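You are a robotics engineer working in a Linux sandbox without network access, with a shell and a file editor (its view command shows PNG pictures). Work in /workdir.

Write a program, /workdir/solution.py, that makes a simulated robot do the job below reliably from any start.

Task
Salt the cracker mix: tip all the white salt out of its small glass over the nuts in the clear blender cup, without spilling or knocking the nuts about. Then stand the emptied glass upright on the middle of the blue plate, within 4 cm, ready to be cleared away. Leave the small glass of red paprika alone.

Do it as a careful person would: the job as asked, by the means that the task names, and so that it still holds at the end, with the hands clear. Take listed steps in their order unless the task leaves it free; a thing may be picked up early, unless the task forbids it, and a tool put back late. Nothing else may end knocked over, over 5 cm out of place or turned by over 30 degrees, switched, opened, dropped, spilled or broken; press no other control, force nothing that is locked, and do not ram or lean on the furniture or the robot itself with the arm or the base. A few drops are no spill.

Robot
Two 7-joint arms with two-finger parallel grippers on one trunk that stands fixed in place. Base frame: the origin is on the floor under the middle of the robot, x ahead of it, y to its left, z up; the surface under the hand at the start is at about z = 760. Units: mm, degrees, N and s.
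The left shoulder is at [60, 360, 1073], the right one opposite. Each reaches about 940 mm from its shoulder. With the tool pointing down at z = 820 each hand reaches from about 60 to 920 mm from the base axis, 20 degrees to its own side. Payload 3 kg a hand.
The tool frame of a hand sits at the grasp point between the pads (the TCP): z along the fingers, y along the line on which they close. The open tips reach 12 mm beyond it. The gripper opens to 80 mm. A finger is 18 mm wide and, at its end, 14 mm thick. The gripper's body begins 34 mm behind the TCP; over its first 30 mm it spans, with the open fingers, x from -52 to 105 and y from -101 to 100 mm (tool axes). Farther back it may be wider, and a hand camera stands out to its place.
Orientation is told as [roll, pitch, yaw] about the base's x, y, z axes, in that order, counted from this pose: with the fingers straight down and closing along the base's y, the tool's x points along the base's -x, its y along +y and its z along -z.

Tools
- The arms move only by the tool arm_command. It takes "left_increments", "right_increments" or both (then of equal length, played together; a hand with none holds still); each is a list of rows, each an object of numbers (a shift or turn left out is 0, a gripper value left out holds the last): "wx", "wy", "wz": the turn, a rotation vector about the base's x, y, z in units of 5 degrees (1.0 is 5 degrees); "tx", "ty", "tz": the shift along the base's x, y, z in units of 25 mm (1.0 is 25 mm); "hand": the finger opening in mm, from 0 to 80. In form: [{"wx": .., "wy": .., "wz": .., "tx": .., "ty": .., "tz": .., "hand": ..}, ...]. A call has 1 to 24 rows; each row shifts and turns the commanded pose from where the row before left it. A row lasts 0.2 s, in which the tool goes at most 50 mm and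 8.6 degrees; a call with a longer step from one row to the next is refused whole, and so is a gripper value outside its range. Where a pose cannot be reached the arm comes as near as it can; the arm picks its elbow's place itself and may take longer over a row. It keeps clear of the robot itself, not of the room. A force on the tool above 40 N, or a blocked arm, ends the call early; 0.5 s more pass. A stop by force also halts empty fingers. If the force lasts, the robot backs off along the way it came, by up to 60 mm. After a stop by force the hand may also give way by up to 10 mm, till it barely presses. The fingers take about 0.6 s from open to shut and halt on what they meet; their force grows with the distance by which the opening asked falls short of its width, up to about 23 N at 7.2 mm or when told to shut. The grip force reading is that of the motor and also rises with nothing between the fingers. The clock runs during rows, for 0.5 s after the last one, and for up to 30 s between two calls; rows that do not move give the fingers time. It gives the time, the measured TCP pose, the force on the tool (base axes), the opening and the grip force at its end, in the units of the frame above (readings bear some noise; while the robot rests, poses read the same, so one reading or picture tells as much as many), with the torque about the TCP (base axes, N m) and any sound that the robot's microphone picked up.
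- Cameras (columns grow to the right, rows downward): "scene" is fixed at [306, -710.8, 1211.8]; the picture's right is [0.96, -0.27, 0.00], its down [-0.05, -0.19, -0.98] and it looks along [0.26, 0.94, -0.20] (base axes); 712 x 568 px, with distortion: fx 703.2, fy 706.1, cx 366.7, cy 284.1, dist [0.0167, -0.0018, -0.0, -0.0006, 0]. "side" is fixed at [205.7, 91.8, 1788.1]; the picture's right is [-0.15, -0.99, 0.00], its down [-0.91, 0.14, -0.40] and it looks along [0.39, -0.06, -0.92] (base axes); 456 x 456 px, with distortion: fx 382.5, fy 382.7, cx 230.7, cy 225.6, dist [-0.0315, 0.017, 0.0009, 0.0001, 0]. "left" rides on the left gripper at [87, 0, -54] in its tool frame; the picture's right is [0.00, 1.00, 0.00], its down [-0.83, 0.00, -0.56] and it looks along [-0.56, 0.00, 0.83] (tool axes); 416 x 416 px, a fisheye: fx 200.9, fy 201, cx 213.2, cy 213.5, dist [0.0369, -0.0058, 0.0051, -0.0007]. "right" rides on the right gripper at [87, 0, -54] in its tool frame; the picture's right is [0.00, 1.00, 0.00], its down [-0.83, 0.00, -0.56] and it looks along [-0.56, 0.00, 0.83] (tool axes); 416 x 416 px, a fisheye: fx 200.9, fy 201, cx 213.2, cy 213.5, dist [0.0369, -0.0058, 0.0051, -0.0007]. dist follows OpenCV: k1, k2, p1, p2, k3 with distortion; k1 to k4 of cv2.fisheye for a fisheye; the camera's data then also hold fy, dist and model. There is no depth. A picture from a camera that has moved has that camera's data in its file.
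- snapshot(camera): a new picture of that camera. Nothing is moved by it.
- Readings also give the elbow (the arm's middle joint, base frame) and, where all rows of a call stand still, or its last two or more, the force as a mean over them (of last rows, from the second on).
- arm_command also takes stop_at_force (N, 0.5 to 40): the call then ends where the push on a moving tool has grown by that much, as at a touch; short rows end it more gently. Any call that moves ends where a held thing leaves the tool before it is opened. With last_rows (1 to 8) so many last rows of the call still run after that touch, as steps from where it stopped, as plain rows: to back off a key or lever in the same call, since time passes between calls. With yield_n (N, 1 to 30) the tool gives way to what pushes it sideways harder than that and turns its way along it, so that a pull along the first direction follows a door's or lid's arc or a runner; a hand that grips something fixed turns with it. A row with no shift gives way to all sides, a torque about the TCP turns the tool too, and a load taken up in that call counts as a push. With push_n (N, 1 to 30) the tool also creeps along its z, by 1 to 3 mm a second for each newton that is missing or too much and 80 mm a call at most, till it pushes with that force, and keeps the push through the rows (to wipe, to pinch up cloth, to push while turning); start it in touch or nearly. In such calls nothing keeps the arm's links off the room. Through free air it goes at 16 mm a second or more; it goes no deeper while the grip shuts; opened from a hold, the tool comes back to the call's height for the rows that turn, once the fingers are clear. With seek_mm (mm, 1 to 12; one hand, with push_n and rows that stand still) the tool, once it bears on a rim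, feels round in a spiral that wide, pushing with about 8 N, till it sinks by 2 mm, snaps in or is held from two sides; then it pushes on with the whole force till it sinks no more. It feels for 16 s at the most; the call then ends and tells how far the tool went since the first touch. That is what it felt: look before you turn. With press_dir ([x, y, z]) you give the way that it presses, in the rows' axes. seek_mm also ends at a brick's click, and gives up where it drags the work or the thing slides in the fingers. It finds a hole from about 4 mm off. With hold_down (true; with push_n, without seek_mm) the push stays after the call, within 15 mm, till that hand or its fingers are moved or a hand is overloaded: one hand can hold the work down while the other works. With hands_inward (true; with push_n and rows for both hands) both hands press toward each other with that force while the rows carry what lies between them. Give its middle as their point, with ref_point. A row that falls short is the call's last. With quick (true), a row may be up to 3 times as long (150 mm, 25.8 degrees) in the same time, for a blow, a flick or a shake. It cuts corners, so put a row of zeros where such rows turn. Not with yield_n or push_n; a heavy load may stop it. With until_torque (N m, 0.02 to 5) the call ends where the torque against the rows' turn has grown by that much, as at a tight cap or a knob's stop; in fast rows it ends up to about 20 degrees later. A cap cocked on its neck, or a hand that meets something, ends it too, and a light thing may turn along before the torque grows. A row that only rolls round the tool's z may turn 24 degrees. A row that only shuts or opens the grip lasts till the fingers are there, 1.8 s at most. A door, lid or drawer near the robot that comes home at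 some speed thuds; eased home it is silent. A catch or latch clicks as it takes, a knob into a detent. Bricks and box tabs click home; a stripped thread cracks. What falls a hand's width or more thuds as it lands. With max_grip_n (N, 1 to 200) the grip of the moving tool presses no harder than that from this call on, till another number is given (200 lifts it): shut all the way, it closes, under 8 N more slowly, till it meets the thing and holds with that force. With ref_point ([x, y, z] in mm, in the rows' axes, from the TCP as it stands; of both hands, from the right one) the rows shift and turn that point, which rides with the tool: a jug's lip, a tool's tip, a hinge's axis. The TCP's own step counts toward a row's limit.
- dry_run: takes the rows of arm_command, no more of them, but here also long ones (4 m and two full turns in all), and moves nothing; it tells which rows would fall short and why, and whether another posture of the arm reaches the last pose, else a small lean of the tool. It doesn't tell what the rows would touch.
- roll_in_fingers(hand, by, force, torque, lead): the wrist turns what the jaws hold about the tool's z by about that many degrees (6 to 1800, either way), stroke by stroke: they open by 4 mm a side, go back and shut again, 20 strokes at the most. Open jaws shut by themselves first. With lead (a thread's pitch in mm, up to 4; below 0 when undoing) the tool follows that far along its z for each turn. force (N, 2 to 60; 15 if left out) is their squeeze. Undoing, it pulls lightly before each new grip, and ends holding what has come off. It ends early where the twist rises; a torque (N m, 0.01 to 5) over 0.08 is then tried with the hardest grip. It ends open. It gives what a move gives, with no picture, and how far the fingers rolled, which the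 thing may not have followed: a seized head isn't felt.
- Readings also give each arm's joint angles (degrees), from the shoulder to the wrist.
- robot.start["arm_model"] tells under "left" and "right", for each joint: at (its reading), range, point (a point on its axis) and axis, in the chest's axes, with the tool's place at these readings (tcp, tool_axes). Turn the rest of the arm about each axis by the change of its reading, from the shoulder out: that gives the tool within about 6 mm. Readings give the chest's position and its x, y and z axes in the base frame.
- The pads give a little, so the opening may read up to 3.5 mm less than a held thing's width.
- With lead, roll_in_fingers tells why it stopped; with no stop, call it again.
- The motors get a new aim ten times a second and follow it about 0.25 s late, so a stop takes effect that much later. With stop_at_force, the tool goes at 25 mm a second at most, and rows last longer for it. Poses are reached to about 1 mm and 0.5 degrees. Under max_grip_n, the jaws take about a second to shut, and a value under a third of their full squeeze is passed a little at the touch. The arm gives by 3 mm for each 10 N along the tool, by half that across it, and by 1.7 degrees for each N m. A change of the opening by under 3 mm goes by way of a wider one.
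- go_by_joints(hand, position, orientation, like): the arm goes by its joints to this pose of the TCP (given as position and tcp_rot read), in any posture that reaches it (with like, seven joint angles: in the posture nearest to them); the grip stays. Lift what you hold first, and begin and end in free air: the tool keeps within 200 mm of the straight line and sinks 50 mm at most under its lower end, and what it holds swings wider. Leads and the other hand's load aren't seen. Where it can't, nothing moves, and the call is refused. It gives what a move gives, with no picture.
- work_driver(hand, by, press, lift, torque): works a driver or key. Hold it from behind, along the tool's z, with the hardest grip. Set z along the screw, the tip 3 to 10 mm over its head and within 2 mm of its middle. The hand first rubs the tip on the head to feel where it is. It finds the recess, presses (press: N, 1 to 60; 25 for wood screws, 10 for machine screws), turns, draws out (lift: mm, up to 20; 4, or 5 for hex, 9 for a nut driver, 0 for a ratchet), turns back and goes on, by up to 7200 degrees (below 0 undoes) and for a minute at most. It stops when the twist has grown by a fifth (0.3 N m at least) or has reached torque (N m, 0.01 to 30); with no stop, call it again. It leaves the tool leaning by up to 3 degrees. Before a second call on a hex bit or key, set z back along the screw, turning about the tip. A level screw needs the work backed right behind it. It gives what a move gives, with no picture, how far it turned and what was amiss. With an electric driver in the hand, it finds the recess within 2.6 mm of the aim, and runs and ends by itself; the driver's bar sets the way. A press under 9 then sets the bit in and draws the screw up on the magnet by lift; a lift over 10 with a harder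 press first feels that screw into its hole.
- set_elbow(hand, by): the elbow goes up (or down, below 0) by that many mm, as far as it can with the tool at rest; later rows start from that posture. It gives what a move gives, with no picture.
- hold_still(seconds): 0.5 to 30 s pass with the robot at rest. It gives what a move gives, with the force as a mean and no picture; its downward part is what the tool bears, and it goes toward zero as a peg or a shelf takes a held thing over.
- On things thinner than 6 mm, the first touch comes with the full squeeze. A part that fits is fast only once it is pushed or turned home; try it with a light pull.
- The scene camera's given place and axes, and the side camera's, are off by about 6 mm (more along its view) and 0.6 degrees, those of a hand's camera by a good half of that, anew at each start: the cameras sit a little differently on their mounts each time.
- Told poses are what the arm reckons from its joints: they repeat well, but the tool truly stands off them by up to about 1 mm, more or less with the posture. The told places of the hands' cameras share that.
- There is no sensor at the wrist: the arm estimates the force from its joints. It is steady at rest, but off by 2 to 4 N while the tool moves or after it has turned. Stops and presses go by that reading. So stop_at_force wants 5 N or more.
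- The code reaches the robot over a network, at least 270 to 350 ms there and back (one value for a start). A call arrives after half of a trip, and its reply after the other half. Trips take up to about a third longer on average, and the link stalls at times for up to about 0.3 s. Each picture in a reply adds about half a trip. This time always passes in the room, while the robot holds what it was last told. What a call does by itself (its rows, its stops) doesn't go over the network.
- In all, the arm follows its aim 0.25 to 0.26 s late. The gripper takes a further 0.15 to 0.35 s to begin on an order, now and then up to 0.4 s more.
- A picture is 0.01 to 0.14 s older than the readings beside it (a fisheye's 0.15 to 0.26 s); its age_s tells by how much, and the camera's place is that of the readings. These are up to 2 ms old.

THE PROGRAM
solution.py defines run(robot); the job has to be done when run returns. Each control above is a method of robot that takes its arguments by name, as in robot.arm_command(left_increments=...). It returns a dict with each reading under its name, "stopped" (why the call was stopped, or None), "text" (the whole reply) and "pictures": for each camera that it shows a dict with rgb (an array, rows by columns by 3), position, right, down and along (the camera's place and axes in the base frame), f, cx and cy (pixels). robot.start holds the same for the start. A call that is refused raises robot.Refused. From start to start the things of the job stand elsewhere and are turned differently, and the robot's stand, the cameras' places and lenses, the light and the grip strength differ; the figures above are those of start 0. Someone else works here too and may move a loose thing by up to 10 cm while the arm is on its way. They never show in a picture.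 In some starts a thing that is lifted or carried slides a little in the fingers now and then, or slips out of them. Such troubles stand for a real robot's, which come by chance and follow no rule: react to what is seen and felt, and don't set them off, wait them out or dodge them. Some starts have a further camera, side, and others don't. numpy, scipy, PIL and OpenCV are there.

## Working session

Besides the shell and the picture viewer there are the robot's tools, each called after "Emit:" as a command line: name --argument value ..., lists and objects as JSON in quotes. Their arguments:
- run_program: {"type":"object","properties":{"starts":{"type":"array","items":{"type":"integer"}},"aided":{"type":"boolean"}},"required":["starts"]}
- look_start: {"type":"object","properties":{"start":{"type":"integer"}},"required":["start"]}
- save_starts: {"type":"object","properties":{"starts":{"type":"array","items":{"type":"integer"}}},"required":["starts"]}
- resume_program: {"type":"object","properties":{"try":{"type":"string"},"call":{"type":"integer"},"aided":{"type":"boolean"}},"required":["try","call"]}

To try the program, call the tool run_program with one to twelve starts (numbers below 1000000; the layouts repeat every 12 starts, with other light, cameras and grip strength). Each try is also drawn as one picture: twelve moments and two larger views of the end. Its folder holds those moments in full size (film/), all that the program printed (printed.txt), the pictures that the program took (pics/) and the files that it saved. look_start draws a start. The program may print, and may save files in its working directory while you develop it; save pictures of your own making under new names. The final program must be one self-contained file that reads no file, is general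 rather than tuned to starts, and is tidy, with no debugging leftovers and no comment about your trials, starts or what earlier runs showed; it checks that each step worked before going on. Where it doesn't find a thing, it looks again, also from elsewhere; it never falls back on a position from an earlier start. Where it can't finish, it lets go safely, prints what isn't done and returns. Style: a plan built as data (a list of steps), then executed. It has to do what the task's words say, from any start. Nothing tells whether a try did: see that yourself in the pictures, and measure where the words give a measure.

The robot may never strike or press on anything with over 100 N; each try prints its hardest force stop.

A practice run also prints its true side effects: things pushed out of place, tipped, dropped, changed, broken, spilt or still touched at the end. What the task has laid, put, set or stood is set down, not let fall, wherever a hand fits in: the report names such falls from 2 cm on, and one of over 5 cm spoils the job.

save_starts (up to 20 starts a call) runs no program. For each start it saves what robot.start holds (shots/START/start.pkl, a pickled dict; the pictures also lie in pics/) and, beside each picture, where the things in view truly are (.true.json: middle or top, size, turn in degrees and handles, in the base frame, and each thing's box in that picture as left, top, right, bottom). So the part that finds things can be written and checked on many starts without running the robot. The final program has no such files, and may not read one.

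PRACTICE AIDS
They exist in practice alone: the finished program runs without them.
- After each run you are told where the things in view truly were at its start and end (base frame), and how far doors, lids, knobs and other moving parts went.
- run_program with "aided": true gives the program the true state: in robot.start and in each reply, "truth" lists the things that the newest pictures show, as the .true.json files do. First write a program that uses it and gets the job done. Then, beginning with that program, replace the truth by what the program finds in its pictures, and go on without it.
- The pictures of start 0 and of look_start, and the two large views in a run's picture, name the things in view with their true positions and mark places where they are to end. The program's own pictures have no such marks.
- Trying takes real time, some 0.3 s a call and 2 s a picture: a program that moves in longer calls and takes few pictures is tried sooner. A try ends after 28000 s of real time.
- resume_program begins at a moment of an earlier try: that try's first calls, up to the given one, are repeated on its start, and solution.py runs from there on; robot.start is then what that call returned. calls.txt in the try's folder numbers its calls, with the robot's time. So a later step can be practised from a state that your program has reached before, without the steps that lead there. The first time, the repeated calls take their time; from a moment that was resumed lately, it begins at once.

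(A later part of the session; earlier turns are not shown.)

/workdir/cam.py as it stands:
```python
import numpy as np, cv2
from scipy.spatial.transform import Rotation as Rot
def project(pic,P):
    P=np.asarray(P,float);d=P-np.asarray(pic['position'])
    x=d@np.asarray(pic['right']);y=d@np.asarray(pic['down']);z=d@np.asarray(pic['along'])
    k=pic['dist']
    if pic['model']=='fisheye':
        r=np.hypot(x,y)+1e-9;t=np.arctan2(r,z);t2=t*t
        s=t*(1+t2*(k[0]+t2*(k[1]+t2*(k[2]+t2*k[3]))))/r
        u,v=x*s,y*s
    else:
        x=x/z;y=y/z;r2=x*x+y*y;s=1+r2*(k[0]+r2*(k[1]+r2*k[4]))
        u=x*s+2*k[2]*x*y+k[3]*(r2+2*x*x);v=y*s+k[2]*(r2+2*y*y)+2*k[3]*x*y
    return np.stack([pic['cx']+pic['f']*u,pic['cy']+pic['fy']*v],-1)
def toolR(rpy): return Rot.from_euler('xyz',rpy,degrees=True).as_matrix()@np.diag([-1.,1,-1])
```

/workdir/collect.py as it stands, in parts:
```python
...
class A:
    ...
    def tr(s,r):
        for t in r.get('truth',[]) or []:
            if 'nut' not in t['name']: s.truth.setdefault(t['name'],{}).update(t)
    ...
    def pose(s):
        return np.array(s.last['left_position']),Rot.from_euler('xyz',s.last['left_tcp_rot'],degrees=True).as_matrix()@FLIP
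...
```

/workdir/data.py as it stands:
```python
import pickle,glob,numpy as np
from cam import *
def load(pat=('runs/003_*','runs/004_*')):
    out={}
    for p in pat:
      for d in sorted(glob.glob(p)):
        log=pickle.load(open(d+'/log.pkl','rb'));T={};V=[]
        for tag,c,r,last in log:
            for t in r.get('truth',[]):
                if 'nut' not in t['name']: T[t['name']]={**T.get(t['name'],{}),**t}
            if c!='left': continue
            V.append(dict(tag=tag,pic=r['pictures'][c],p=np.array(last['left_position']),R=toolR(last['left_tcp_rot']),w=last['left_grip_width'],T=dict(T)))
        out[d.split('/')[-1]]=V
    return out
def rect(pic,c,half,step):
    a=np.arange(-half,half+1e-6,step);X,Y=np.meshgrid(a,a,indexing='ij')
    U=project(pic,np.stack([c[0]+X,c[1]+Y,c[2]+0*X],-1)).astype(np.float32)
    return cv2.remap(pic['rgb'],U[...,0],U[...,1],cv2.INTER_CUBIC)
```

Create /workdir/draft.py:
```python
"""Tip the salt over the nuts in the blender cup, then stand its glass on the blue plate.

The left arm does the job, guided by its own hand camera. Units are mm, degrees and N.
"""
from dataclasses import dataclass
from functools import lru_cache
from typing import Callable

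import cv2
import numpy as np
from scipy import ndimage
from scipy.spatial.transform import Rotation

# ---------------------------------------------------------------------------------------------
# Sizes and settings
# ---------------------------------------------------------------------------------------------

UP = np.array([0.0, 0.0, 1.0])
TABLE, BOARD, PLATE_WELL = 760.0, 788.0, 766.0  # heights of the surfaces that things stand on


@dataclass(frozen=True)
class Thing:
    """A round thing, recognised by its rim. Its place is the middle of that rim."""
    name: str
    radius: float
    height: float
    supports: tuple  # what it may stand on, the likeliest first
    channel: str  # the picture in which the rim stands out
    thin: bool  # the rim shows as a thin line rather than as a step
    blur: float
    contrast: float


GLASS = Thing("salt glass", 20.0, 56.0, (BOARD, TABLE, PLATE_WELL), "grey", False, 1.0, 0.3)
CUP = Thing("blender cup", 47.5, 100.0, (BOARD, TABLE), "grey", True, 1.2, 0.15)
PLATE = Thing("blue plate", 99.0, 20.0, (TABLE,), "blue", False, 2.5, 0.3)
GLASS_FOOT_RADIUS, SALT_DEPTH = 15.5, 43.0
CUP_OUTER_RADIUS, CUP_TAPER, NUT_DEPTH = 53.0, 0.12, 16.0
PLATE_TOLERANCE = 40.0

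SHOULDER = np.array([60.0, 360.0, 1073.0])
ARM_SPAN, WRIST_LENGTH, WRIST_OFFSET = 719.0, 207.0, 88.0
TOOL_AT_ZERO = np.diag([-1.0, 1.0, -1.0])
SIDE_GRIP_POSTURE = [25, 25, -5, 105, 75, 25, 85]

GRIP_PITCH = 24.0  # of the fingers, below the level
GRIP_BELOW_RIM, GRIP_SHORT_OF_AXIS = 14.0, 2.0
OPENING = 58.0
HELD_WIDTHS = (28.0, 44.0)
CARRY_HEIGHT = 965.0
TOUCH_FORCE, BUMP_FORCE = 6.0, 15.0
MAX_SETBACKS = 8

# Where to search from: the tool's position, heading and pitch.
BOARD_LOOKOUTS = [((690, 90, 1040), -50, 50), ((790, 130, 1020), -60, 42),
                  ((650, -20, 1030), -35, 45), ((620, 170, 1030), -25, 50)]
PLATE_LOOKOUTS = [((520, 180, 1030), -60, 45), ((480, 380, 1030), -45, 45), ((520, 0, 1030), -70, 45)]
SEARCH_RADIUS = 340.0

# The pour rolls the hand about its fingers: pitch, roll, and the lip's height over the cup's rim.
TILT = [(30, 25, 68), (35, 70, 40)]
BRINK = [(35, 90, 32), (35, 105, 28)]
TIP = [(35, 120, 25), (33, 135, 22), (29, 150, 20), (24, 158, 20)]
RETURN = [(29, 150, 24), (35, 120, 30), (35, 90, 36), (35, 70, 44), (30, 25, 72)]
POUR_TURN_IN, PLACE_TURNS_IN = 16.0, (45.0, 30.0, 60.0, 15.0)  # headings, from the shoulder's bearing
LIP_SHORT_OF_MIDDLE = 8.0


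class Setback(Exception):
    """A step did not come out as it should."""


def require(condition, complaint):
    if not condition:
        raise Setback(complaint)


# ---------------------------------------------------------------------------------------------
# Geometry
# ---------------------------------------------------------------------------------------------

def grid(*axes):
    return np.stack(np.meshgrid(*axes, indexing="ij"), -1)


def circle(radius, count=24):
    turn = np.linspace(0, 2 * np.pi, count, endpoint=False)
    return radius * np.c_[np.cos(turn), np.sin(turn), np.zeros(count)]


def disc(radius):
    span = np.linspace(-radius, radius, 25)
    points = grid(span, span, [0.0]).reshape(-1, 3)
    return points[np.linalg.norm(points, axis=1) <= radius]


def box_surface(low, high):
    points = grid(*[np.linspace(a, b, int((b - a) / 6) + 2) for a, b in zip(low, high)]).reshape(-1, 3)
    return points[((points == low) | (points == high)).any(1)]


def at_height(point, height):
    return np.array([point[0], point[1], height], float)


def level_distance(a, b):
    return float(np.hypot(a[0] - b[0], a[1] - b[1]))


def direction(heading):
    return np.array([np.cos(np.radians(heading)), np.sin(np.radians(heading)), 0.0])


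def bearing(point):
    return np.degrees(np.arctan2(point[1] - SHOULDER[1], point[0] - SHOULDER[0]))


def aim(heading, pitch, roll=0.0):
    """Tool axes with the fingers along a heading, pitched down, the camera on top, then rolled."""
    sin, cos = np.sin(np.radians(pitch)), np.cos(np.radians(pitch))
    x, z = direction(heading) * sin + UP * cos, direction(heading) * cos - UP * sin
    return np.c_[x, np.cross(z, x), z] @ Rotation.from_euler("z", roll, degrees=True).as_matrix()


GLASS_AXES_IN_TOOL = aim(0, GRIP_PITCH).T  # columns: forward, left and up of a held glass


def hand_parts(opening):
    """Points on the body and on the fingers of the gripper, part by part, in the tool frame."""
    half = opening / 2
    finger = [box_surface((-9, half, -10), (9, half + 14, 12)), box_surface((-10, half + 5, -36), (10, half + 26, -10))]
    return [box_surface((-22, -102, -105), (22, 102, -34)), *finger, *[part * [1, -1, 1] for part in finger]]


HAND = np.vstack([*hand_parts(OPENING), box_surface((-52, -21, -84), (-22, 21, -43)),
                  box_surface((76, -14, -82), (110, 14, -46))])


def reach_margin(position, axes):
    """How far the arm is from being fully stretched at this pose."""
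    offset = position - SHOULDER
    along = offset @ axes[:, 2]
    return ARM_SPAN - np.hypot(along - WRIST_LENGTH, np.sqrt(offset @ offset - along ** 2) - WRIST_OFFSET)


def cup_clearance(path, axes, cup):
    """The least gap between the open hand and the cup along a path."""
    stations = np.vstack([np.linspace(a, b, 8) for a, b in zip(path, path[1:])])
    points = stations[:, None] + HAND @ axes.T - cup
    above = points[..., 2]
    outside = np.hypot(points[..., 0], points[..., 1]) - CUP_OUTER_RADIUS - CUP_TAPER * np.minimum(above, 0)
    return np.hypot(np.maximum(outside, 0), np.maximum(above, 0)).min()


@dataclass(frozen=True)
class Grasp:
    """A way to take the glass from the side."""
    glass: np.ndarray
    heading: float

    @property
    def axes(self):
        return aim(self.heading, GRIP_PITCH)

    @property
    def path(self):
        forward = direction(self.heading)
        grip = self.glass - GRIP_BELOW_RIM * UP - GRIP_SHORT_OF_AXIS * forward
        return {"hover": grip - 20 * forward + 105 * UP, "low": grip - 35 * forward + 8 * UP, "grip": grip,
                "free": grip + 12 * UP, "lifted": at_height(grip - 15 * forward, CARRY_HEIGHT - 10)}


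def choose_grasp(glass, cup):
    """The grasp that best keeps the hand off the cup and the arm within its reach."""
    options = []
    for turn_in in range(0, 80, 2):
        grasp = Grasp(glass, bearing(glass) - turn_in)
        margin = reach_margin(grasp.path["grip"], grasp.axes)
        clearance = cup_clearance(list(grasp.path.values()), grasp.axes, cup)
        if margin >= 3 and clearance >= 4:
            options.append((min(clearance, 22) + 0.5 * min(margin, 12) - 0.05 * abs(turn_in - 35), grasp))
    require(options, "the hand cannot get at the glass without touching the cup")
    return max(options, key=lambda option: option[0])[1]


def pour_pose(cup, rim_in_tool, pitch, roll, lip_height):
    """The pose that holds the lowest point of the glass's rim over the middle of the cup."""
    axes = aim(bearing(cup) - POUR_TURN_IN, pitch, roll)
    mouth = axes @ GLASS_AXES_IN_TOOL[:, 2]
    spread = np.hypot(mouth[0], mouth[1])
    flow = at_height(mouth, 0) / spread
    lip = axes @ rim_in_tool + GLASS.radius * (flow * mouth[2] - UP * spread)
    return cup + lip_height * UP - LIP_SHORT_OF_MIDDLE * flow - lip, axes


def standing_pose(spot, heading, rim_in_tool):
    """The pose that stands the glass on a spot; the hand leans if it would else touch down first."""
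    foot = rim_in_tool - GLASS.height * GLASS_AXES_IN_TOOL[:, 2]
    foot_edge = foot + circle(GLASS_FOOT_RADIUS) @ GLASS_AXES_IN_TOOL.T
    for lean in range(15):
        axes = aim(heading, GRIP_PITCH + lean)
        lowest = (foot_edge @ axes[2]).min()
        if (HAND @ axes[2]).min() - lowest >= 6:
            break
    return spot - at_height(axes @ foot, lowest), axes


# ---------------------------------------------------------------------------------------------
# Vision
# ---------------------------------------------------------------------------------------------

MOUNT_ERRORS = grid(*[np.arange(-14.0, 14.5)] * 3).reshape(-1, 3)
ARCS = 12


@lru_cache(maxsize=None)
def rim_filters(thing):
    """For each arc of a rim: a filter that responds to it, and one that averages over it."""
    reach = int(thing.radius / thing.blur) + 5
    around = grid(*[np.arange(-reach, reach + 1) * thing.blur] * 2) @ [1, 1j]
    across = (np.abs(around) - thing.radius) / thing.blur
    filters = []
    for turn in np.linspace(0, 2 * np.pi, ARCS, endpoint=False):
        along = np.angle(around * np.exp(-1j * turn)) * ARCS / 3
        mean = np.exp(-0.5 * (along ** 2 + across ** 2))
        mean /= mean.sum()
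        response = mean * (1 - across ** 2 if thing.thin else across)
        response -= mean * response.sum()
        filters.append((2 * response / np.abs(response).sum(), mean))
    return reach, filters


class View:
    """A picture of the hand camera, with the tool's pose at which it was taken."""

    def __init__(self, picture, position, axes, opening):
        self.picture, self.position, self.axes, self.opening = picture, position, axes, opening
        self.origin = np.array(picture["position"], float)
        self.camera_axes = np.array([picture["right"], picture["down"], picture["along"]], float)
        rgb = picture["rgb"].astype(np.float32) + 8
        self.images = {"grey": np.log(rgb @ np.float32([0.5, 0.4, 0.1])),
                       "blue": np.log(rgb[..., 2] / rgb[..., 0]), "red": np.log(rgb[..., 0] / rgb[..., 1])}
        rows, columns = np.indices(rgb.shape[:2])
        in_lens = np.hypot(columns - picture["cx"], rows - picture["cy"]) < 1.1 * picture["f"]
        self.images["free"] = in_lens.astype(np.float32)

    def from_tool(self, points):
        return self.position + points @ self.axes.T

    def project(self, points):
        x, y, z = np.moveaxis((points - self.origin) @ self.camera_axes.T, -1, 0)
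        off_axis = np.hypot(x, y) + 1e-9
        angle = np.arctan2(off_axis, z)
        scale = angle * np.polyval([*self.picture["dist"][3::-1], 1], np.minimum(angle, 1.5) ** 2) / off_axis
        return np.stack([self.picture["cx"] + self.picture["f"] * x * scale,
                         self.picture["cy"] + self.picture["fy"] * y * scale], -1)

    def read(self, name, pixels):
        table = pixels.reshape(-1, pixels.shape[-2], 2).astype(np.float32)
        return cv2.remap(self.images[name], table, None, cv2.INTER_LINEAR).reshape(pixels.shape[:-1])

    def sample(self, name, points):
        return self.read(name, self.project(points))

    def hide(self, points_in_tool):
        hull = cv2.convexHull(np.round(self.project(self.from_tool(points_in_tool))).astype(np.int32))
        cv2.fillConvexPoly(self.images["free"], hull, 0)
        cv2.polylines(self.images["free"], [hull], True, 0, 5)

    def mount_scores(self):
        """For each possible error of the camera's mount: how well the dark pads fit their outlines."""
        total = 0
        for side in (1, -1):
            inner, outer = side * (self.opening / 2 - 0.3), side * (self.opening / 2 + 9)
            outline = np.array([(8.7, inner, 10.5), (-8.7, inner, 10.5), (-8.7, inner, -7),
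                                (-8.7, outer, -7), (8.7, outer, -7), (8.7, outer, 10.5)])
            corners = self.project(self.from_tool(outline - MOUNT_ERRORS[:, None]))
            edges = np.roll(corners, -1, 1) - corners
            outward = edges[..., ::-1] * [1, -1] / np.linalg.norm(edges, axis=-1, keepdims=True)
            outward *= 1.5 * np.sign(((corners - corners.mean(1, keepdims=True)) * outward).sum(-1, keepdims=True))
            for share in np.linspace(0.15, 0.85, 6):
                spots = corners + share * edges
                step = self.read("grey", spots + outward) - self.read("grey", spots - outward)
                total = total + np.tanh(step / 0.5).sum(1)
        return total

    def calibrate(self, mount_error):
        """Put the camera where it truly sits, and take the gripper's white body as colourless."""
        self.origin = self.origin + self.axes @ mount_error
        white = self.from_tool(grid([22.0], np.linspace(-15, 15, 9), np.linspace(-48, -42, 3)).reshape(-1, 3))
        for name in ("blue", "red"):
            self.images[name] -= np.median(self.sample(name, white))

    def rims(self, thing, middle, radius, plane=np.eye(3), count=12):
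        """The best fits of a rim in a plane, within a radius of a middle, as (score, place)."""
        reach, filters = rim_filters(thing)
        cells = int(radius / thing.blur) + reach
        span = np.arange(-cells, cells + 1) * thing.blur
        points = middle + grid(span, span, [0.0])[:, :, 0] @ plane.T
        pixels = self.project(points)
        image, free = self.read(thing.channel, pixels), self.read("free", pixels)
        total = seen = 0
        for response, mean in filters:
            visible = cv2.filter2D(free, -1, mean) > 0.95
            total = total + visible * np.tanh(np.abs(cv2.filter2D(image, -1, response)) / thing.contrast)
            seen = seen + visible
        inner = (slice(reach, -reach),) * 2
        scores, points = (total / np.maximum(seen, 0.6 * ARCS))[inner], points[inner]
        peaks = (scores == ndimage.maximum_filter(scores, 11)) & (scores > 0.1)
        best = np.argsort(-scores[peaks])[:count]
        return list(zip(scores[peaks][best], points[peaks][best]))

    def find(self, thing, looks_right, middle, radius):
        """Where a thing stands whose rim fits and whose inside looks right, or None."""
        fits = [(score - (0.1 if support != thing.supports[0] else 0), place)
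                for support in thing.supports
                for score, place in self.rims(thing, at_height(middle, support + thing.height), radius)
                if score > 0.3 and looks_right(self, place)]
        return max(fits, key=lambda fit: fit[0])[1] if fits else None

    def held_rim(self):
        """Where the rim of the held glass is in the tool frame, or None."""
        plane = self.axes @ GLASS_AXES_IN_TOOL
        fits = [fit for height in GRIP_BELOW_RIM + np.arange(-8.0, 25.0)
                for fit in self.rims(GLASS, self.position + height * plane[:, 2], 14, plane, count=1)]
        score, place = max(fits, key=lambda fit: fit[0], default=(0, None))
        return (place - self.position) @ self.axes if score > 0.3 else None


def salt_share(view, rim):
    """How much of the bottom of an upright glass looks white or grey."""
    bottom = rim - SALT_DEPTH * UP + disc(9)
    return np.mean((np.abs(view.sample("blue", bottom)) < 0.16) & (np.abs(view.sample("red", bottom)) < 0.1))


def holds_salt(view, rim):
    return salt_share(view, rim) > 0.35


def holds_no_paprika(view, rim):
    return np.mean(view.sample("red", rim - SALT_DEPTH * UP + disc(9)) > 0.35) < 0.25


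def holds_nuts(view, rim):
    top = rim - NUT_DEPTH * UP + disc(36)
    top = top[view.sample("free", top) > 0.5]
    if len(top) < 100:
        return False
    grey = view.sample("grey", top)
    lumpiness = np.mean([np.median(np.abs(grey - view.sample("grey", top + shift))) for shift in circle(6, 6)])
    return lumpiness > 0.15 and -0.42 < np.median(view.sample("blue", top)) < -0.12


def is_blue(view, rim):
    inside = rim + disc(0.9 * PLATE.radius)
    inside = inside[view.sample("free", inside) > 0.5]
    return len(inside) > 50 and np.mean(view.sample("blue", inside) > 0.25) > 0.7


# ---------------------------------------------------------------------------------------------
# The arm
# ---------------------------------------------------------------------------------------------

class Arm:
    """The left arm with its gripper and camera."""

    def __init__(self, robot):
        self.robot, self.reading = robot, robot.start
        self.mount_scores = 0

    @property
    def position(self):
        return np.array(self.reading["left_position"], float)

    @property
    def axes(self):
        return Rotation.from_euler("xyz", self.reading["left_tcp_rot"], degrees=True).as_matrix() @ TOOL_AT_ZERO

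    @property
    def forward(self):
        fingers = at_height(self.axes[:, 2], 0)
        return fingers / max(np.linalg.norm(fingers), 0.1)

    @property
    def roll(self):
        return np.degrees(np.arctan2(-self.axes[2, 1], self.axes[2, 0]))

    @property
    def opening(self):
        return self.reading["left_grip_width"]

    @property
    def holding(self):
        return HELD_WIDTHS[0] < self.opening < HELD_WIDTHS[1]

    def rows(self, poses, mm, degrees):
        position, axes, rows = self.position, self.axes, []
        for next_position, next_axes in poses:
            shift = next_position - position
            turn = Rotation.from_matrix(next_axes @ axes.T).as_rotvec(degrees=True)
            count = int(max(np.linalg.norm(shift) / mm, np.linalg.norm(turn) / degrees)) + 1
            step = np.r_[shift / 25, turn / 5] / count
            rows += [dict(zip(("tx", "ty", "tz", "wx", "wy", "wz"), step.tolist()))] * count
            position, axes = next_position, next_axes
        return rows

    def can_reach(self, poses):
        return "every row is in reach" in self.robot.dry_run(left_increments=self.rows(poses, 1000, 180))["text"]

    def play(self, poses, mm, degrees, **options):
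        """Move through poses, by so much a row; gives the reason if the arm was stopped on the way."""
        rows = self.rows(poses, mm, degrees)
        for first in range(0, len(rows), 24):
            self.reading = self.robot.arm_command(left_increments=rows[first:first + 24], **options)
            if self.reading["stopped"]:
                return self.reading["stopped"]
        return None

    def move(self, poses, mm=30, degrees=7, **options):
        stopped = self.play(poses, mm, degrees, **options)
        require(not stopped, stopped)
        position, axes = poses[-1]
        turn = np.degrees(Rotation.from_matrix(axes @ self.axes.T).magnitude())
        require(np.linalg.norm(position - self.position) < 8 and turn < 5, "the arm fell short of its pose")

    def swing_to(self, position, axes):
        """Go by the joints into the posture from which the side grip and the pour can be done."""
        angles = Rotation.from_matrix(axes @ TOOL_AT_ZERO).as_euler("xyz", degrees=True)
        try:
            self.reading = self.robot.go_by_joints(hand="left", position=position.tolist(),
                                                   orientation=angles.tolist(), like=SIDE_GRIP_POSTURE)
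        except self.robot.Refused:
            self.move([(position, axes)])

    def set_fingers(self, opening):
        self.reading = self.robot.arm_command(left_increments=[{"hand": opening}])

    def wait(self, seconds):
        self.reading = self.robot.hold_still(seconds=seconds)

    def look(self, picture=None):
        """A calibrated view; every sight of the open pads adds to the calibration."""
        picture = picture or self.robot.snapshot(camera="left")["pictures"]["left"]
        view = View(picture, self.position, self.axes, self.opening)
        if self.opening > HELD_WIDTHS[1]:
            self.mount_scores = self.mount_scores + view.mount_scores()
        view.calibrate(MOUNT_ERRORS[np.argmax(self.mount_scores)])
        return view


# ---------------------------------------------------------------------------------------------
# The job: what is known, what is done, and how it is checked
# ---------------------------------------------------------------------------------------------

class Job:
    def __init__(self, robot):
        self.arm = Arm(robot)
        self.places = {}
        self.grasp = None
        self.rim_in_tool = None
        self.place_heading = None
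        self.emptied = False
        self.let_go_at = None

    # Seeing

    def look(self, picture=None):
        """A view with the hand masked out; a held glass is measured, for it may have slid."""
        view = self.arm.look(picture)
        if self.arm.holding:
            rim = view.held_rim()
            self.rim_in_tool = self.rim_in_tool if rim is None else rim
            outline = np.vstack([circle(GLASS.radius + 1), circle(GLASS_FOOT_RADIUS) - GLASS.height * UP])
            view.hide(self.rim_in_tool + outline @ GLASS_AXES_IN_TOOL.T)
        for part in hand_parts(view.opening):
            view.hide(part)
        return view

    def spot(self, view, thing, middle, radius):
        """Note where a view shows a thing; tells whether it does."""
        cues = {GLASS: holds_no_paprika if self.emptied else holds_salt, CUP: holds_nuts, PLATE: is_blue}
        place = view.find(thing, cues[thing], middle, radius)
        if place is not None:
            self.places[thing] = place
        return place is not None

    def search(self, things, lookouts):
        """Look from one lookout after another till the places of these things are known."""
        for position, heading, pitch in lookouts:
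            missing = [thing for thing in things if thing not in self.places]
            if not missing:
                return
            position = np.array(position, float)
            if self.arm.holding:
                self.arm.move([(position, aim(heading, GRIP_PITCH))])
            else:
                self.arm.swing_to(position, aim(heading, pitch))
            view = self.look()
            for thing in missing:
                if thing is GLASS and self.emptied:
                    self.spot(view, thing, self.let_go_at, 120)
                else:
                    self.spot(view, thing, position + 100 * direction(heading), SEARCH_RADIUS)

    def confirm(self, view, thing, tolerance):
        """Make sure that a thing is still where it was, and note its place anew."""
        before = self.places.pop(thing)
        require(self.spot(view, thing, before, 130), f"the {thing.name} is not where it was")
        require(np.linalg.norm(self.places[thing] - before) < tolerance, f"the {thing.name} has moved")

    # Taking the glass

    def find_glass_and_cup(self):
        self.search([GLASS, CUP], BOARD_LOOKOUTS)

    def hover(self):
        self.grasp = choose_grasp(self.places[GLASS], self.places[CUP])
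        self.arm.set_fingers(OPENING)
        self.arm.move([(self.grasp.path["hover"], self.grasp.axes)], mm=35)

    def lower(self):
        self.grasp = choose_grasp(self.places[GLASS], self.places[CUP])
        path = [(self.grasp.path[station], self.grasp.axes) for station in ("hover", "low")]
        self.arm.move(path, mm=15, stop_at_force=BUMP_FORCE)

    def enclose(self):
        self.grasp = Grasp(self.places[GLASS], self.grasp.heading)
        self.arm.move([(self.grasp.path["grip"], self.grasp.axes)], mm=8, stop_at_force=BUMP_FORCE)

    def grip(self):
        self.rim_in_tool = (self.grasp.glass - self.arm.position) @ self.arm.axes
        self.arm.set_fingers(0)

    def lift(self):
        del self.places[GLASS]
        self.arm.move([(self.grasp.path[station], self.grasp.axes) for station in ("free", "lifted")], mm=14)

    # Pouring

    def find_cup(self):
        self.search([CUP], BOARD_LOOKOUTS)

    def beside_cup(self):
        heading = bearing(self.places[CUP]) - POUR_TURN_IN
        return at_height(self.places[CUP] - 105 * direction(heading), CARRY_HEIGHT), aim(heading, GRIP_PITCH)

    def pour_path(self, stations):
        return [pour_pose(self.places[CUP], self.rim_in_tool, *station) for station in stations]

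    def carry_to_cup(self):
        self.arm.move([self.beside_cup()], mm=25)

    def tilt(self):
        self.arm.move(self.pour_path(TILT), mm=20)

    def tip(self):
        self.arm.move(self.pour_path(BRINK), degrees=6)
        self.arm.move(self.pour_path(TIP), degrees=2.8)
        self.arm.wait(1.0)
        self.emptied = True

    def turn_upright(self):
        self.arm.move([*self.pour_path(RETURN), self.beside_cup()], degrees=7)

    # Standing the glass on the plate

    def find_plate(self):
        self.search([PLATE], PLATE_LOOKOUTS)

    def on_plate(self, heading, height=0.0):
        return standing_pose(at_height(self.places[PLATE], PLATE_WELL + height), heading, self.rim_in_tool)

    def carry_to_plate(self):
        for turn_in in PLACE_TURNS_IN:
            heading = self.place_heading = bearing(self.places[PLATE]) - turn_in
            before = at_height(self.places[PLATE] - 130 * direction(heading), CARRY_HEIGHT), aim(heading, GRIP_PITCH)
            if self.arm.can_reach([before, self.on_plate(heading, 45), self.on_plate(heading)]):
                return self.arm.move([before], mm=35)
        raise Setback("the plate is out of reach")

    def lower_over_plate(self):
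        self.arm.move([self.on_plate(self.place_heading, 45)], mm=25)

    def stand_on(self, spot, heading):
        """Lower the glass till the spot is felt to bear it."""
        position, axes = standing_pose(spot, heading, self.rim_in_tool)
        self.arm.move([(position + 10 * UP, axes)], mm=8, stop_at_force=BUMP_FORCE)
        touched = self.arm.play([(position - 10 * UP, axes)], 1, 2, stop_at_force=TOUCH_FORCE)
        require(touched and self.arm.position[2] < position[2] + 7, "the glass was not felt to touch down")

    def set_down(self):
        self.stand_on(at_height(self.places[PLATE], PLATE_WELL), self.place_heading)

    def let_go(self):
        self.let_go_at = self.arm.position
        self.arm.set_fingers(OPENING + 10)
        self.rise()

    # Checks

    def glass_and_cup_known(self):
        self.known(GLASS, CUP)

    def cup_known(self):
        self.known(CUP)

    def plate_known(self):
        self.known(PLATE)

    def known(self, *things):
        for thing in things:
            require(thing in self.places, f"the {thing.name} was not found")

    def glass_and_cup_in_place(self):
        view = self.look()
        self.spot(view, CUP, self.places[CUP], 130)
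        self.confirm(view, GLASS, 20)

    def glass_in_place(self):
        self.confirm(self.look(), GLASS, 7)

    def glass_held(self):
        require(self.arm.holding, "the glass is not in the fingers")

    def glass_held_and_cup_in_place(self):
        self.glass_held()
        self.confirm(self.look(), CUP, 20)

    def glass_empty(self):
        self.glass_held()
        view = self.look()
        self.emptied = salt_share(view, view.from_tool(self.rim_in_tool)) < 0.3
        require(self.emptied, "there is salt left in the glass")

    def glass_held_and_plate_in_place(self):
        self.glass_held()
        self.confirm(self.look(), PLATE, 30)

    def glass_stands_on_plate(self):
        view = self.look()
        self.confirm(view, PLATE, 130)
        require(self.spot(view, GLASS, self.let_go_at, 60), "the glass is not seen standing")
        require(level_distance(self.places[GLASS], self.places[PLATE]) < PLATE_TOLERANCE - 10,
                "the glass is not on the middle of the plate")

    # Getting out of trouble

    def rise(self):
        if self.arm.position[2] < CARRY_HEIGHT - 20:
            self.arm.move([(at_height(self.arm.position - 25 * self.arm.forward, CARRY_HEIGHT), self.arm.axes)], mm=20)

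    def get_clear(self):
        """Bring the hand upright to the carrying height, open unless it holds the glass."""
        if self.arm.opening < HELD_WIDTHS[0]:
            self.places.pop(GLASS, None)
            self.let_go()
        if self.grasp and abs(self.arm.roll) > 10:
            high = at_height(self.arm.position, CARRY_HEIGHT + 35)
            heading = np.degrees(np.arctan2(self.arm.forward[1], self.arm.forward[0]))
            halfway = aim(heading, 35, self.arm.roll / 2)
            self.arm.move([(high, self.arm.axes), (high, halfway), (high, aim(heading, GRIP_PITCH))])
        self.rise()

    def put_back(self):
        """Stand a glass that is still held where it was taken from, and withdraw."""
        self.get_clear()
        if self.arm.holding:
            self.arm.move([(self.grasp.path[station], self.grasp.axes) for station in ("lifted", "hover")])
            self.stand_on(self.grasp.glass - GLASS.height * UP, self.grasp.heading)
            self.let_go()

    def stages_to_do(self):
        return {TAKE: not self.arm.holding, POUR: not self.emptied, PLACE: True}


# ---------------------------------------------------------------------------------------------
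# The plan and its execution
# ---------------------------------------------------------------------------------------------

@dataclass(frozen=True)
class Step:
    stage: str
    goal: str
    act: Callable
    check: Callable


TAKE, POUR, PLACE = "take the salt glass", "tip the salt over the nuts", "stand the glass on the plate"

PLAN = [
    Step(TAKE, "find the glass and the cup", Job.find_glass_and_cup, Job.glass_and_cup_known),
    Step(TAKE, "hover over the glass", Job.hover, Job.glass_and_cup_in_place),
    Step(TAKE, "lower the hand beside the glass", Job.lower, Job.glass_in_place),
    Step(TAKE, "put the fingers round the glass", Job.enclose, Job.glass_in_place),
    Step(TAKE, "grip the glass", Job.grip, Job.glass_held),
    Step(TAKE, "lift the glass", Job.lift, Job.glass_held),
    Step(POUR, "find the cup", Job.find_cup, Job.cup_known),
    Step(POUR, "carry the glass to the cup", Job.carry_to_cup, Job.glass_held_and_cup_in_place),
    Step(POUR, "tilt the glass over the cup", Job.tilt, Job.glass_held_and_cup_in_place),
    Step(POUR, "tip the salt out", Job.tip, Job.glass_held),
    Step(POUR, "turn the glass upright", Job.turn_upright, Job.glass_empty),
    Step(PLACE, "find the plate", Job.find_plate, Job.plate_known),
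    Step(PLACE, "carry the glass to the plate", Job.carry_to_plate, Job.glass_held_and_plate_in_place),
    Step(PLACE, "lower the glass over the plate", Job.lower_over_plate, Job.glass_held_and_plate_in_place),
    Step(PLACE, "set the glass down", Job.set_down, Job.glass_held),
    Step(PLACE, "let go and withdraw", Job.let_go, Job.glass_stands_on_plate),
]


def attempt(robot, goal, *actions):
    """Do the actions in turn; tells whether all went well, and prints why if not."""
    try:
        for action in actions:
            action()
    except (Setback, robot.Refused) as trouble:
        print(f"Setback at '{goal}': {trouble}")
        return False
    return True


def run(robot):
    job = Job(robot)
    job.spot(job.look(robot.start["pictures"]["left"]), PLATE, job.arm.position, 1.5 * SEARCH_RADIUS)
    for _ in range(MAX_SETBACKS):
        steps = [step for step in PLAN if job.stages_to_do()[step.stage]]
        if all(attempt(robot, step.goal, lambda: step.act(job), lambda: step.check(job)) for step in steps):
            print("Done: the salt is on the nuts and its glass stands on the plate.")
            return
        attempt(robot, "get clear", job.get_clear)
    attempt(robot, "put the glass back", job.put_back)
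    print("Not done:", " and ".join([PLACE] if job.emptied else [POUR, PLACE]))
```

```text
New file created successfully at /workdir/draft.py
```

```bash
cd /workdir && cat > off.py <<'E'
# offline check of the vision on logged pictures
import sys,time,pickle,numpy as np
from data import load
import draft as S
from scipy.spatial.transform import Rotation as Rot
np.set_printoptions(precision=1,suppress=True,linewidth=220)
class Fake: start=None
def views(V):
    job=S.Job(Fake);job.rim_in_tool=S.GLASS_AXES_IN_TOOL@[2,0,14]
    for v in V:
        job.arm.reading={'left_position':v['p'],'left_tcp_rot':Rot.from_matrix(v['R']@S.TOOL_AT_ZERO).as_euler('xyz',degrees=True),'left_grip_width':v['w']}
        yield job,v,job.look(v['pic'])
def truth(v):
    T=v['T'];o={}
    if 'salt glass' in T:o[S.GLASS]=np.array(T['salt glass']['centre'])+[0,0,28]
    if 'blender cup' in T:o[S.CUP]=np.array(T['blender cup']['centre'])+[3,0,50]
    if 'side plate' in T and 'top' in T['side plate']:o[S.PLATE]=np.array(T['side plate']['top'])+[0,0,14]
    return o
if __name__=='__main__':
  D=load();E={}
  WHAT={'start':'P','survey':'GC','survey2':'GC','hover':'GC','low':'G','in':'G','near':'C','tilt':'C','plate':'P','above':'P','end':'PG'}
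  TH={'G':S.GLASS,'C':S.CUP,'P':S.PLATE}
  for k,V in D.items():
    t0=time.time()
    for job,v,view in views(V):
        tag=v['tag'];tr=truth(v);job.emptied=tag=='end'
        for c in WHAT.get(tag,''):
            th=TH[c];job.places={}
            if tag=='start': ok=job.spot(view,th,v['p'],510)
            elif tag.startswith('survey'): ok=job.spot(view,th,v['p']+100*job.arm.forward,340)
            else: ok=job.spot(view,th,tr[th],130)
            if th not in tr: print(k,tag,'no truth',job.places);continue
            e=job.places[th]-tr[th] if ok else np.full(3,np.nan)
            f=job.arm.forward if tag!='start' else np.array([1,0,0.])
            e=np.array([e@f,e@np.cross([0,0,1],f),e[2]])
            E.setdefault((tag,c),[]).append(e)
            if not np.linalg.norm(e)<(12 if c=='P' else 6): print('BAD',k,tag,c,e)
        if tag in('lift','near','tilt','poured','back','plate','above'):
            U=S.GLASS_AXES_IN_TOOL
            e=(job.rim_in_tool-28*U[:,2]-(v['T']['salt glass']['centre']-v['p'])@v['R'])@U
            E.setdefault((tag,'held'),[]).append(e)
            if tag in('near','back'): E.setdefault((tag,'salt'),[]).append([100*S.salt_share(view,view.from_tool(job.rim_in_tool))])
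    print(k,S.MOUNT_ERRORS[np.argmax(job.arm.mount_scores)],'%.1fs'%(time.time()-t0))
  for k,e in E.items():
    e=np.array(e);print(k,'n',len(e),'miss',np.isnan(e[:,0]).sum(),'mean',np.nanmean(e,0),'std',np.nanstd(e,0),'min',np.nanmin(e,0),'max',np.nanmax(e,0))
E
time python3 off.py
```

```text
BAD 003_start11 in G [  7.6   1.8 -22. ]
003_start11 [-4.  2.  3.] 11.6s
BAD 003_start2 survey G [nan nan nan]
BAD 003_start2 in G [  9.8  -1.3 -22. ]
BAD 003_start2 end G [-6.4 -0.4 22. ]
003_start2 [  3.   3. -10.] 11.6s
BAD 003_start4 in G [  8.1   0.  -22. ]
003_start4 [-4.  1.  1.] 11.7s
BAD 004_start24 in G [  8.9   2.5 -22. ]
BAD 004_start24 end G [-0.6  1.3 -6. ]
004_start24 [-1.  3. -1.] 13.8s
BAD 004_start25 survey G [  2.4   1.3 -22. ]
BAD 004_start25 in G [  7.   -1.9 -22. ]
004_start25 [-4.  0.  4.] 13.7s
BAD 004_start26 survey G [  24.2 -146.2    0. ]
BAD 004_start26 in G [  8.3   2.  -22. ]
BAD 004_start26 end G [-6.3  1.  22. ]
004_start26 [-2. -3.  3.] 13.6s
BAD 004_start27 survey G [ 10.4   1.3 -22. ]
BAD 004_start27 survey2 G [ 10.7  -3.7 -22. ]
BAD 004_start27 in G [  8.9   4.3 -28. ]
004_start27 [ 5. -1. -1.] 14.0s
BAD 004_start28 hover G [ 79.2 -52.9   0. ]
BAD 004_start28 in G [ 11.2  -0.6 -22. ]
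BAD 004_start28 end G [ 0.  1. -6.]
004_start28 [-4. -2. -8.] 13.7s
BAD 004_start29 in G [  6.8   1.8 -22. ]
BAD 004_start29 end G [-12.1   1.1  22. ]
004_start29 [ 1. -2.  0.] 13.5s
BAD 004_start30 in G [ 10.9   3.4 -28. ]
BAD 004_start30 end G [-10.   -0.2  22. ]
004_start30 [-5. -1.  5.] 13.8s
BAD 004_start31 in G [  8.5   3.7 -28. ]
BAD 004_start31 end G [-3. -0. -6.]
004_start31 [0. 0. 4.] 13.6s
004_start32 [-3. -2.  0.] 13.4s
BAD 004_start33 in G [ 10.5  -2.2 -28. ]
BAD 004_start33 end G [-11.9   1.6  22. ]
004_start33 [ 2. -2. -4.] 13.7s
BAD 004_start34 survey2 C [ 5.8 -2.8  0. ]
BAD 004_start34 in G [  7.2   3.  -22. ]
004_start34 [ 2.  0. -1.] 13.7s
BAD 004_start35 in G [ 10.7  -0.8 -28. ]
004_start35 [-9.  1.  7.] 13.7s
('start', 'P') n 15 miss 0 mean [-0.   2.4  0. ] std [2.7 2.1 0. ] min [-4.2 -2.3  0. ] max [6.2 5.6 0. ]
('survey', 'G') n 15 miss 1 mean [ 2.  -9.8 -3.1] std [ 6.9 37.9  7.7] min [  -4.1 -146.2  -22. ] max [24.2  2.5  0. ]
('survey', 'C') n 15 miss 0 mean [ 1.5 -0.4  0. ] std [1.6 1.4 0. ] min [-0.9 -2.5  0. ] max [4.3 3.2 0. ]
('hover', 'G') n 15 miss 0 mean [ 3.6 -2.8  0. ] std [20.2 13.4  0. ] min [ -3.6 -52.9   0. ] max [79.2  2.2  0. ]
('hover', 'C') n 15 miss 0 mean [ 1.  -0.3  0. ] std [1.4 1.2 0. ] min [-1.1 -3.5  0. ] max [3.5 1.6 0. ]
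('low', 'G') n 15 miss 0 mean [-1.6  0.4  0. ] std [1.2 0.8 0. ] min [-4.5 -1.   0. ] max [0.  1.8 0. ]
('in', 'G') n 15 miss 0 mean [  8.1   1.1 -22.5] std [3.3 2.  6.6] min [ -3.1  -2.2 -28. ] max [11.2  4.3  0. ]
('lift', 'held') n 15 miss 0 mean [-2.   0.1 -0.9] std [2.8 0.6 6.9] min [-9.1 -1.  -4.7] max [-0.4  0.7 16.5]
('near', 'C') n 15 miss 0 mean [ 0.7 -0.4  0. ] std [1.3 0.7 0. ] min [-1.7 -1.7  0. ] max [2.6 1.1 0. ]
('near', 'held') n 15 miss 0 mean [-1.7  0.3 -2.4] std [2.2 0.9 5.2] min [-9.8 -1.  -4.7] max [-0.4  3.  16.7]
('near', 'salt') n 15 miss 0 mean [98.9] std [4.] min [83.9] max [100.]
('tilt', 'C') n 15 miss 0 mean [ 0.9 -0.1  0. ] std [0.6 0.8 0. ] min [ 0.  -0.8  0. ] max [2.5 1.1 0. ]
('tilt', 'held') n 15 miss 0 mean [-0.9  0.6 -4.1] std [0.6 0.6 1.2] min [-1.9 -0.7 -6. ] max [ 0.2  1.6 -1.5]
('poured', 'held') n 15 miss 0 mean [-1.9 -0.1 -0.6] std [0.7 1.1 2.6] min [-3.  -2.6 -3.9] max [-0.6  1.9  4. ]
('back', 'held') n 3 miss 0 mean [-4.5  0.3  5. ] std [ 4.5  0.5 10.9] min [-10.8  -0.4  -3.3] max [-0.8  0.8 20.3]
('back', 'salt') n 3 miss 0 mean [4.4] std [1.2] min [2.7] max [5.4]
('plate', 'P') n 15 miss 0 mean [-0.8  0.5  0. ] std [3.1 2.2 0. ] min [-5.  -4.9  0. ] max [5.1 3.4 0. ]
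('plate', 'held') n 15 miss 0 mean [-3.6 -0.1  1.9] std [3.9 0.9 8.3] min [-10.9  -2.3  -4.8] max [ 0.3  1.1 17. ]
('above', 'P') n 15 miss 0 mean [-0.8  0.8  0. ] std [1.8 1.1 0. ] min [-2.6 -0.1  0. ] max [3.3 3.2 0. ]
('above', 'held') n 15 miss 0 mean [-6.4  0.4  7.6] std [3.6 1.2 7.9] min [-10.8  -1.5  -2.2] max [-1.2  2.7 18.4]
('end', 'P') n 15 miss 0 mean [-0.9  1.3  0. ] std [2.8 2.1 0. ] min [-5.  -2.5  0. ] max [3.7 7.  0. ]
('end', 'G') n 15 miss 0 mean [-4.5  0.6  6.1] std [ 3.8  0.6 11.4] min [-12.1  -0.4  -6. ] max [ 0.   1.6 22. ]
('survey2', 'G') n 12 miss 0 mean [ 0.   0.6 -1.8] std [3.5 1.5 6.1] min [ -3.3  -3.7 -22. ] max [10.7  2.7  0. ]
('survey2', 'C') n 12 miss 0 mean [ 1.5 -0.3  0. ] std [1.6 1.5 0. ] min [-0.1 -2.8  0. ] max [5.8 2.6 0. ]
real	3m19.854s
user	3m18.065s
sys	0m2.745s
```

```bash
cd /workdir && cat > t17.py <<'E'
from off import *
import cv2
from scipy import ndimage
D=load();VW=[]
for k,V in D.items():
    w0=None
    for job,v,view in views(V):
        if v['tag'] in('survey','survey2','hover','low','in','end'): VW.append((k,v['tag'],view,truth(v)[S.GLASS],v['p']+100*job.arm.forward))
        if v['tag']=='lift': w0=v['w'];h0=((v['T']['salt glass']['centre']-v['p'])@v['R'])@S.GLASS_AXES_IN_TOOL[:,2]
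        if v['tag'] in('poured','above'):
            h=((v['T']['salt glass']['centre']-v['p'])@v['R'])@S.GLASS_AXES_IN_TOOL[:,2]
            print(k,v['tag'],'true slide %.1f width est %.1f'%(h-h0,(w0-v['w'])/.217),end=' | ' if v['tag']=='poured' else '\n')
pickle.dump(VW,open('vw.pkl','wb'))
E
python3 t17.py; cat > t18.py <<'E'
from off import *
import cv2
from scipy import ndimage
VW=pickle.load(open('vw.pkl','rb'))
def rims(self,thing,middle,radius,fn,count=12):
    reach, filters = S.rim_filters(thing)
    cells = int(radius / thing.blur) + reach
    span = np.arange(-cells, cells + 1) * thing.blur
    points = middle + S.grid(span, span, [0.0])[:, :, 0]
    pixels = self.project(points)
    image, free = self.read(thing.channel, pixels), self.read("free", pixels)
    total = seen = 0
    for response, mean in filters:
        visible = cv2.filter2D(free, -1, mean) > 0.95
        total = total + visible * fn(cv2.filter2D(image, -1, response) / thing.contrast)
        seen = seen + visible
    inner = (slice(reach, -reach),) * 2
    scores, points = (total / np.maximum(seen, 0.6 * S.ARCS))[inner], points[inner]
    peaks = (scores == ndimage.maximum_filter(scores, 11)) & (scores > 0.1)
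    best = np.argsort(-scores[peaks])[:count]
    return list(zip(scores[peaks][best], points[peaks][best]))
if __name__=='__main__':
 for name,fn in(('abs',lambda x:np.tanh(abs(x))),('pos',lambda x:np.tanh(np.maximum(x,0))),('sign',np.tanh),('half',lambda x:np.tanh(np.maximum(x,-.3*x)))):
  for r in(20.,20.5):
   th=S.Thing('g',r,56,(),'grey',False,1.0,.3);print(name,r)
   for tag in('survey','survey2','hover','low','in','end'):
    A=[]
    for k,t,view,g,m in VW:
        if t!=tag: continue
        s,p=rims(view,th,g,30,fn)[0]
        alt=[max([a for a,b in rims(view,th,g+[0,0,dz],50,fn)],default=0) for dz in(-28,28)]
        f=view.axes[:,2]*[1,1,0];f/=np.linalg.norm(f)
        A.append([(p-g)@f,(p-g)@np.cross([0,0,1],f),100*s,100*(s-alt[0]),100*(s-alt[1])])
    A=np.array(A);print('  %8s'%tag,'mean',A.mean(0),'std',A.std(0)[:2],'min',A.min(0))
E
time python3 t18.py
```

```text
003_start11 poured true slide 0.6 width est 0.0 | 003_start11 above true slide -1.6 width est 0.0
003_start2 poured true slide 0.5 width est 0.0 | 003_start2 above true slide -0.7 width est 1.4
003_start4 poured true slide 0.8 width est 4.6 | 003_start4 above true slide 5.9 width est 9.7
004_start24 poured true slide -0.6 width est 1.8 | 004_start24 above true slide 0.2 width est 1.8
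004_start25 poured true slide -0.7 width est 0.0 | 004_start25 above true slide -0.0 width est 0.0
004_start26 poured true slide 4.1 width est 6.5 | 004_start26 above true slide 9.2 width est 11.1
004_start27 poured true slide 0.0 width est 0.0 | 004_start27 above true slide 11.6 width est 10.6
004_start28 poured true slide -2.4 width est -1.8 | 004_start28 above true slide -1.7 width est 0.0
004_start29 poured true slide -0.7 width est 3.7 | 004_start29 above true slide 2.1 width est 5.5
004_start30 poured true slide -0.0 width est 0.0 | 004_start30 above true slide -0.2 width est 0.0
004_start31 poured true slide 6.5 width est 6.0 | 004_start31 above true slide 12.0 width est 11.1
004_start32 poured true slide -1.0 width est 0.0 | 004_start32 above true slide 10.5 width est 10.6
004_start33 poured true slide -0.0 width est 1.8 | 004_start33 above true slide 11.6 width est 12.4
004_start34 poured true slide 1.8 width est 1.4 | 004_start34 above true slide -0.2 width est 1.4
004_start35 poured true slide 0.3 width est 0.0 | 004_start35 above true slide 0.0 width est 0.0
abs 20.0
    survey mean [-0.8  0.5 77.6  1.6  9.9] std [1.4 1.2] min [ -3.7  -1.4  55.2 -14.    3.3]
   survey2 mean [-1.2  1.3 82.9  4.7 14.2] std [1.1 0.8] min [-3.6 -0.3 76.5  0.6  6.8]
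     hover mean [-1.8  0.7 86.3  2.3 20.3] std [1.1 0.7] min [-3.6 -0.5 68.5 -9.7  2. ]
       low mean [-1.6  0.4 89.9 17.8 25.9] std [1.2 0.8] min [-4.5 -1.  82.1 12.5 16.4]
        in mean [ -1.8   0.   66.6 -14.6  11.4] std [0.8 1. ] min [ -3.1  -1.7  55.3 -22.5  -1.7]
       end mean [-2.5  0.3 73.1  4.6 17.2] std [0.7 0.6] min [-4.  -1.2 64.9 -3.2  4.2]
abs 20.5
    survey mean [-1.3  0.3 73.8 -3.1  9.9] std [1.6 1.2] min [ -4.4  -1.4  46.  -23.1   0.3]
   survey2 mean [-1.8  1.  79.3 -1.3 13.3] std [1.4 1.4] min [-4.5 -1.2 71.7 -8.6  5.4]
     hover mean [-2.4  0.5 80.6 -5.1 16.1] std [0.9 1. ] min [ -3.8  -1.7  67.8 -24.3  -7. ]
       low mean [-1.7  0.1 87.1 14.4 24.8] std [1.5 0.8] min [-4.5 -1.1 78.6  4.7 13.9]
        in mean [ -2.1   0.2  60.2 -21.2   6.1] std [1.  0.9] min [ -4.   -1.5  55.2 -34.4  -6.4]
       end mean [-2.7  0.4 71.2  5.2 16.6] std [1.  0.6] min [-5.  -0.9 63.  -0.8  6.2]
pos 20.0
    survey mean [-0.7  0.7 58.  -1.3 -5.4] std [4.7 1.6] min [ -5.4  -2.4  42.5 -14.1 -24.7]
   survey2 mean [-2.4  1.6 65.9  1.6 -0.4] std [2.  1.6] min [ -5.7  -0.4  46.6 -19.5 -21.7]
     hover mean [-1.8  0.7 86.3  4.  25.5] std [1.1 0.7] min [-3.6 -0.5 68.5 -9.7 10.7]
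       low mean [-3.   0.5 78.8 24.7 18.2] std [1.6 0.6] min [-4.5 -1.  64.4  9.2 -1.1]
        in mean [-2.1  0.6 66.  -8.  14.1] std [0.7 0.9] min [ -3.1  -0.8  55.2 -17.5  -7.3]
       end mean [ -2.7   0.4  51.  -10.2  -0.2] std [1.  0.8] min [ -4.1  -1.2  40.  -29.6 -11. ]
pos 20.5
    survey mean [-2.6  0.4 59.8  0.9 -0.7] std [1.5 2. ] min [ -4.6  -3.8  44.3  -9.4 -22.3]
   survey2 mean [-3.3  2.1 69.7  5.2  8.2] std [1.3 1.7] min [ -5.2  -0.3  47.5 -14.9 -13.6]
     hover mean [-2.6  0.9 79.8 -5.7 21.4] std [1.  0.7] min [ -4.   -0.5  65.3 -24.3   4.1]
       low mean [-3.4  0.6 81.6 27.5 22.7] std [0.7 0.6] min [-4.5 -1.  72.3 13.6  4.9]
        in mean [ -2.2   0.7  59.1 -16.3   8.2] std [1.  0.9] min [ -4.   -1.2  55.2 -22.9  -7.3]
       end mean [ -3.5   0.8  51.6 -11.5   1.1] std [1.  0.6] min [ -6.1  -0.   37.7 -29.1 -10.3]
sign 20.0
    survey mean [  1.    1.   48.9  -5.5 -13.2] std [6.2 1.6] min [ -5.4  -2.4  27.8 -28.  -48.1]
   survey2 mean [-1.5  1.7 59.2 -2.2 -6.3] std [5.  3.2] min [ -5.2  -7.2  33.7 -32.4 -36. ]
     hover mean [-1.8  0.7 86.3  5.  25.5] std [1.1 0.7] min [-3.6 -0.5 68.5 -9.7 10.7]
       low mean [-2.7  0.4 74.9 27.1 14.9] std [2.2 0.7] min [ -4.5  -1.   51.3  -1.5 -10.5]
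        in mean [-2.1  0.6 66.  -4.1 14.3] std [0.7 0.9] min [ -3.1  -0.8  55.2 -14.7  -7.3]
       end mean [ -8.9  -0.8  38.1 -22.9 -10.7] std [8.7 5.3] min [-34.7 -20.6  19.2 -50.4 -24.4]
sign 20.5
    survey mean [-3.1  0.3 54.5  2.1 -4.8] std [1.5 2.1] min [ -5.9  -3.1  26.9 -17.5 -42.4]
   survey2 mean [-3.3  2.2 67.9  8.   7.4] std [1.3 1.6] min [ -4.7  -0.3  35.5 -25.3 -24.9]
     hover mean [-2.6  0.9 79.8 -5.6 21.7] std [1.  0.7] min [ -4.   -0.5  65.3 -24.3   4.1]
       low mean [-3.4  0.6 80.8 33.  22.7] std [0.7 0.6] min [-4.5 -1.  68.4 13.1  1. ]
        in mean [ -2.2   0.7  59.1 -13.1   8.4] std [1.  0.9] min [ -4.   -1.2  55.2 -21.7  -7.3]
       end mean [ -7.   -1.7  41.6 -21.4  -6.7] std [8.2 7.6] min [-34.7 -20.9  19.3 -47.6 -30.5]
half 20.0
    survey mean [-1.3  1.1 66.2  4.1  2. ] std [1.9 1.6] min [-5.4 -1.4 48.4 -9.1 -8.6]
   survey2 mean [-1.7  1.7 72.5  4.7  5.9] std [1.5 1.3] min [-4.5 -0.3 60.9 -5.4 -4.5]
     hover mean [-1.8  0.7 86.3  3.6 25.5] std [1.1 0.7] min [-3.6 -0.5 68.5 -9.7 10.7]
       low mean [-2.7  0.5 82.2 23.4 21.2] std [1.7 0.6] min [-4.5 -1.  72.8 13.5  3.6]
        in mean [-2.1  0.6 66.  -9.7 13.9] std [0.7 0.9] min [ -3.1  -0.8  55.2 -18.9  -7.3]
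       end mean [-2.6  0.3 59.2 -2.2  6.9] std [0.7 0.6] min [ -4.   -1.2  49.7 -14.8  -2.9]
half 20.5
    survey mean [-1.9  0.6 64.5 -0.3  3.5] std [1.9 1.9] min [ -4.6  -3.1  45.4 -12.5  -9.7]
   survey2 mean [-2.8  1.5 72.2  2.5 10.1] std [1.7 1.5] min [-5.2 -0.3 60.3 -4.4 -3.3]
     hover mean [-2.6  0.9 79.8 -5.7 21.4] std [1.  0.7] min [ -4.   -0.5  65.3 -24.3   4.1]
       low mean [-3.3  0.3 82.1 22.5 22.6] std [0.9 0.8] min [-4.5 -1.1 74.7 13.4  5.1]
        in mean [ -2.2   0.6  59.2 -17.8   8.3] std [1.  0.9] min [ -4.   -1.2  55.2 -24.4  -7.3]
       end mean [-3.2  0.6 58.1 -5.1  6.7] std [0.9 0.7] min [ -5.   -0.9  50.5 -16.   -2.9]
real	1m6.856s
user	1m5.828s
sys	0m1.086s
```

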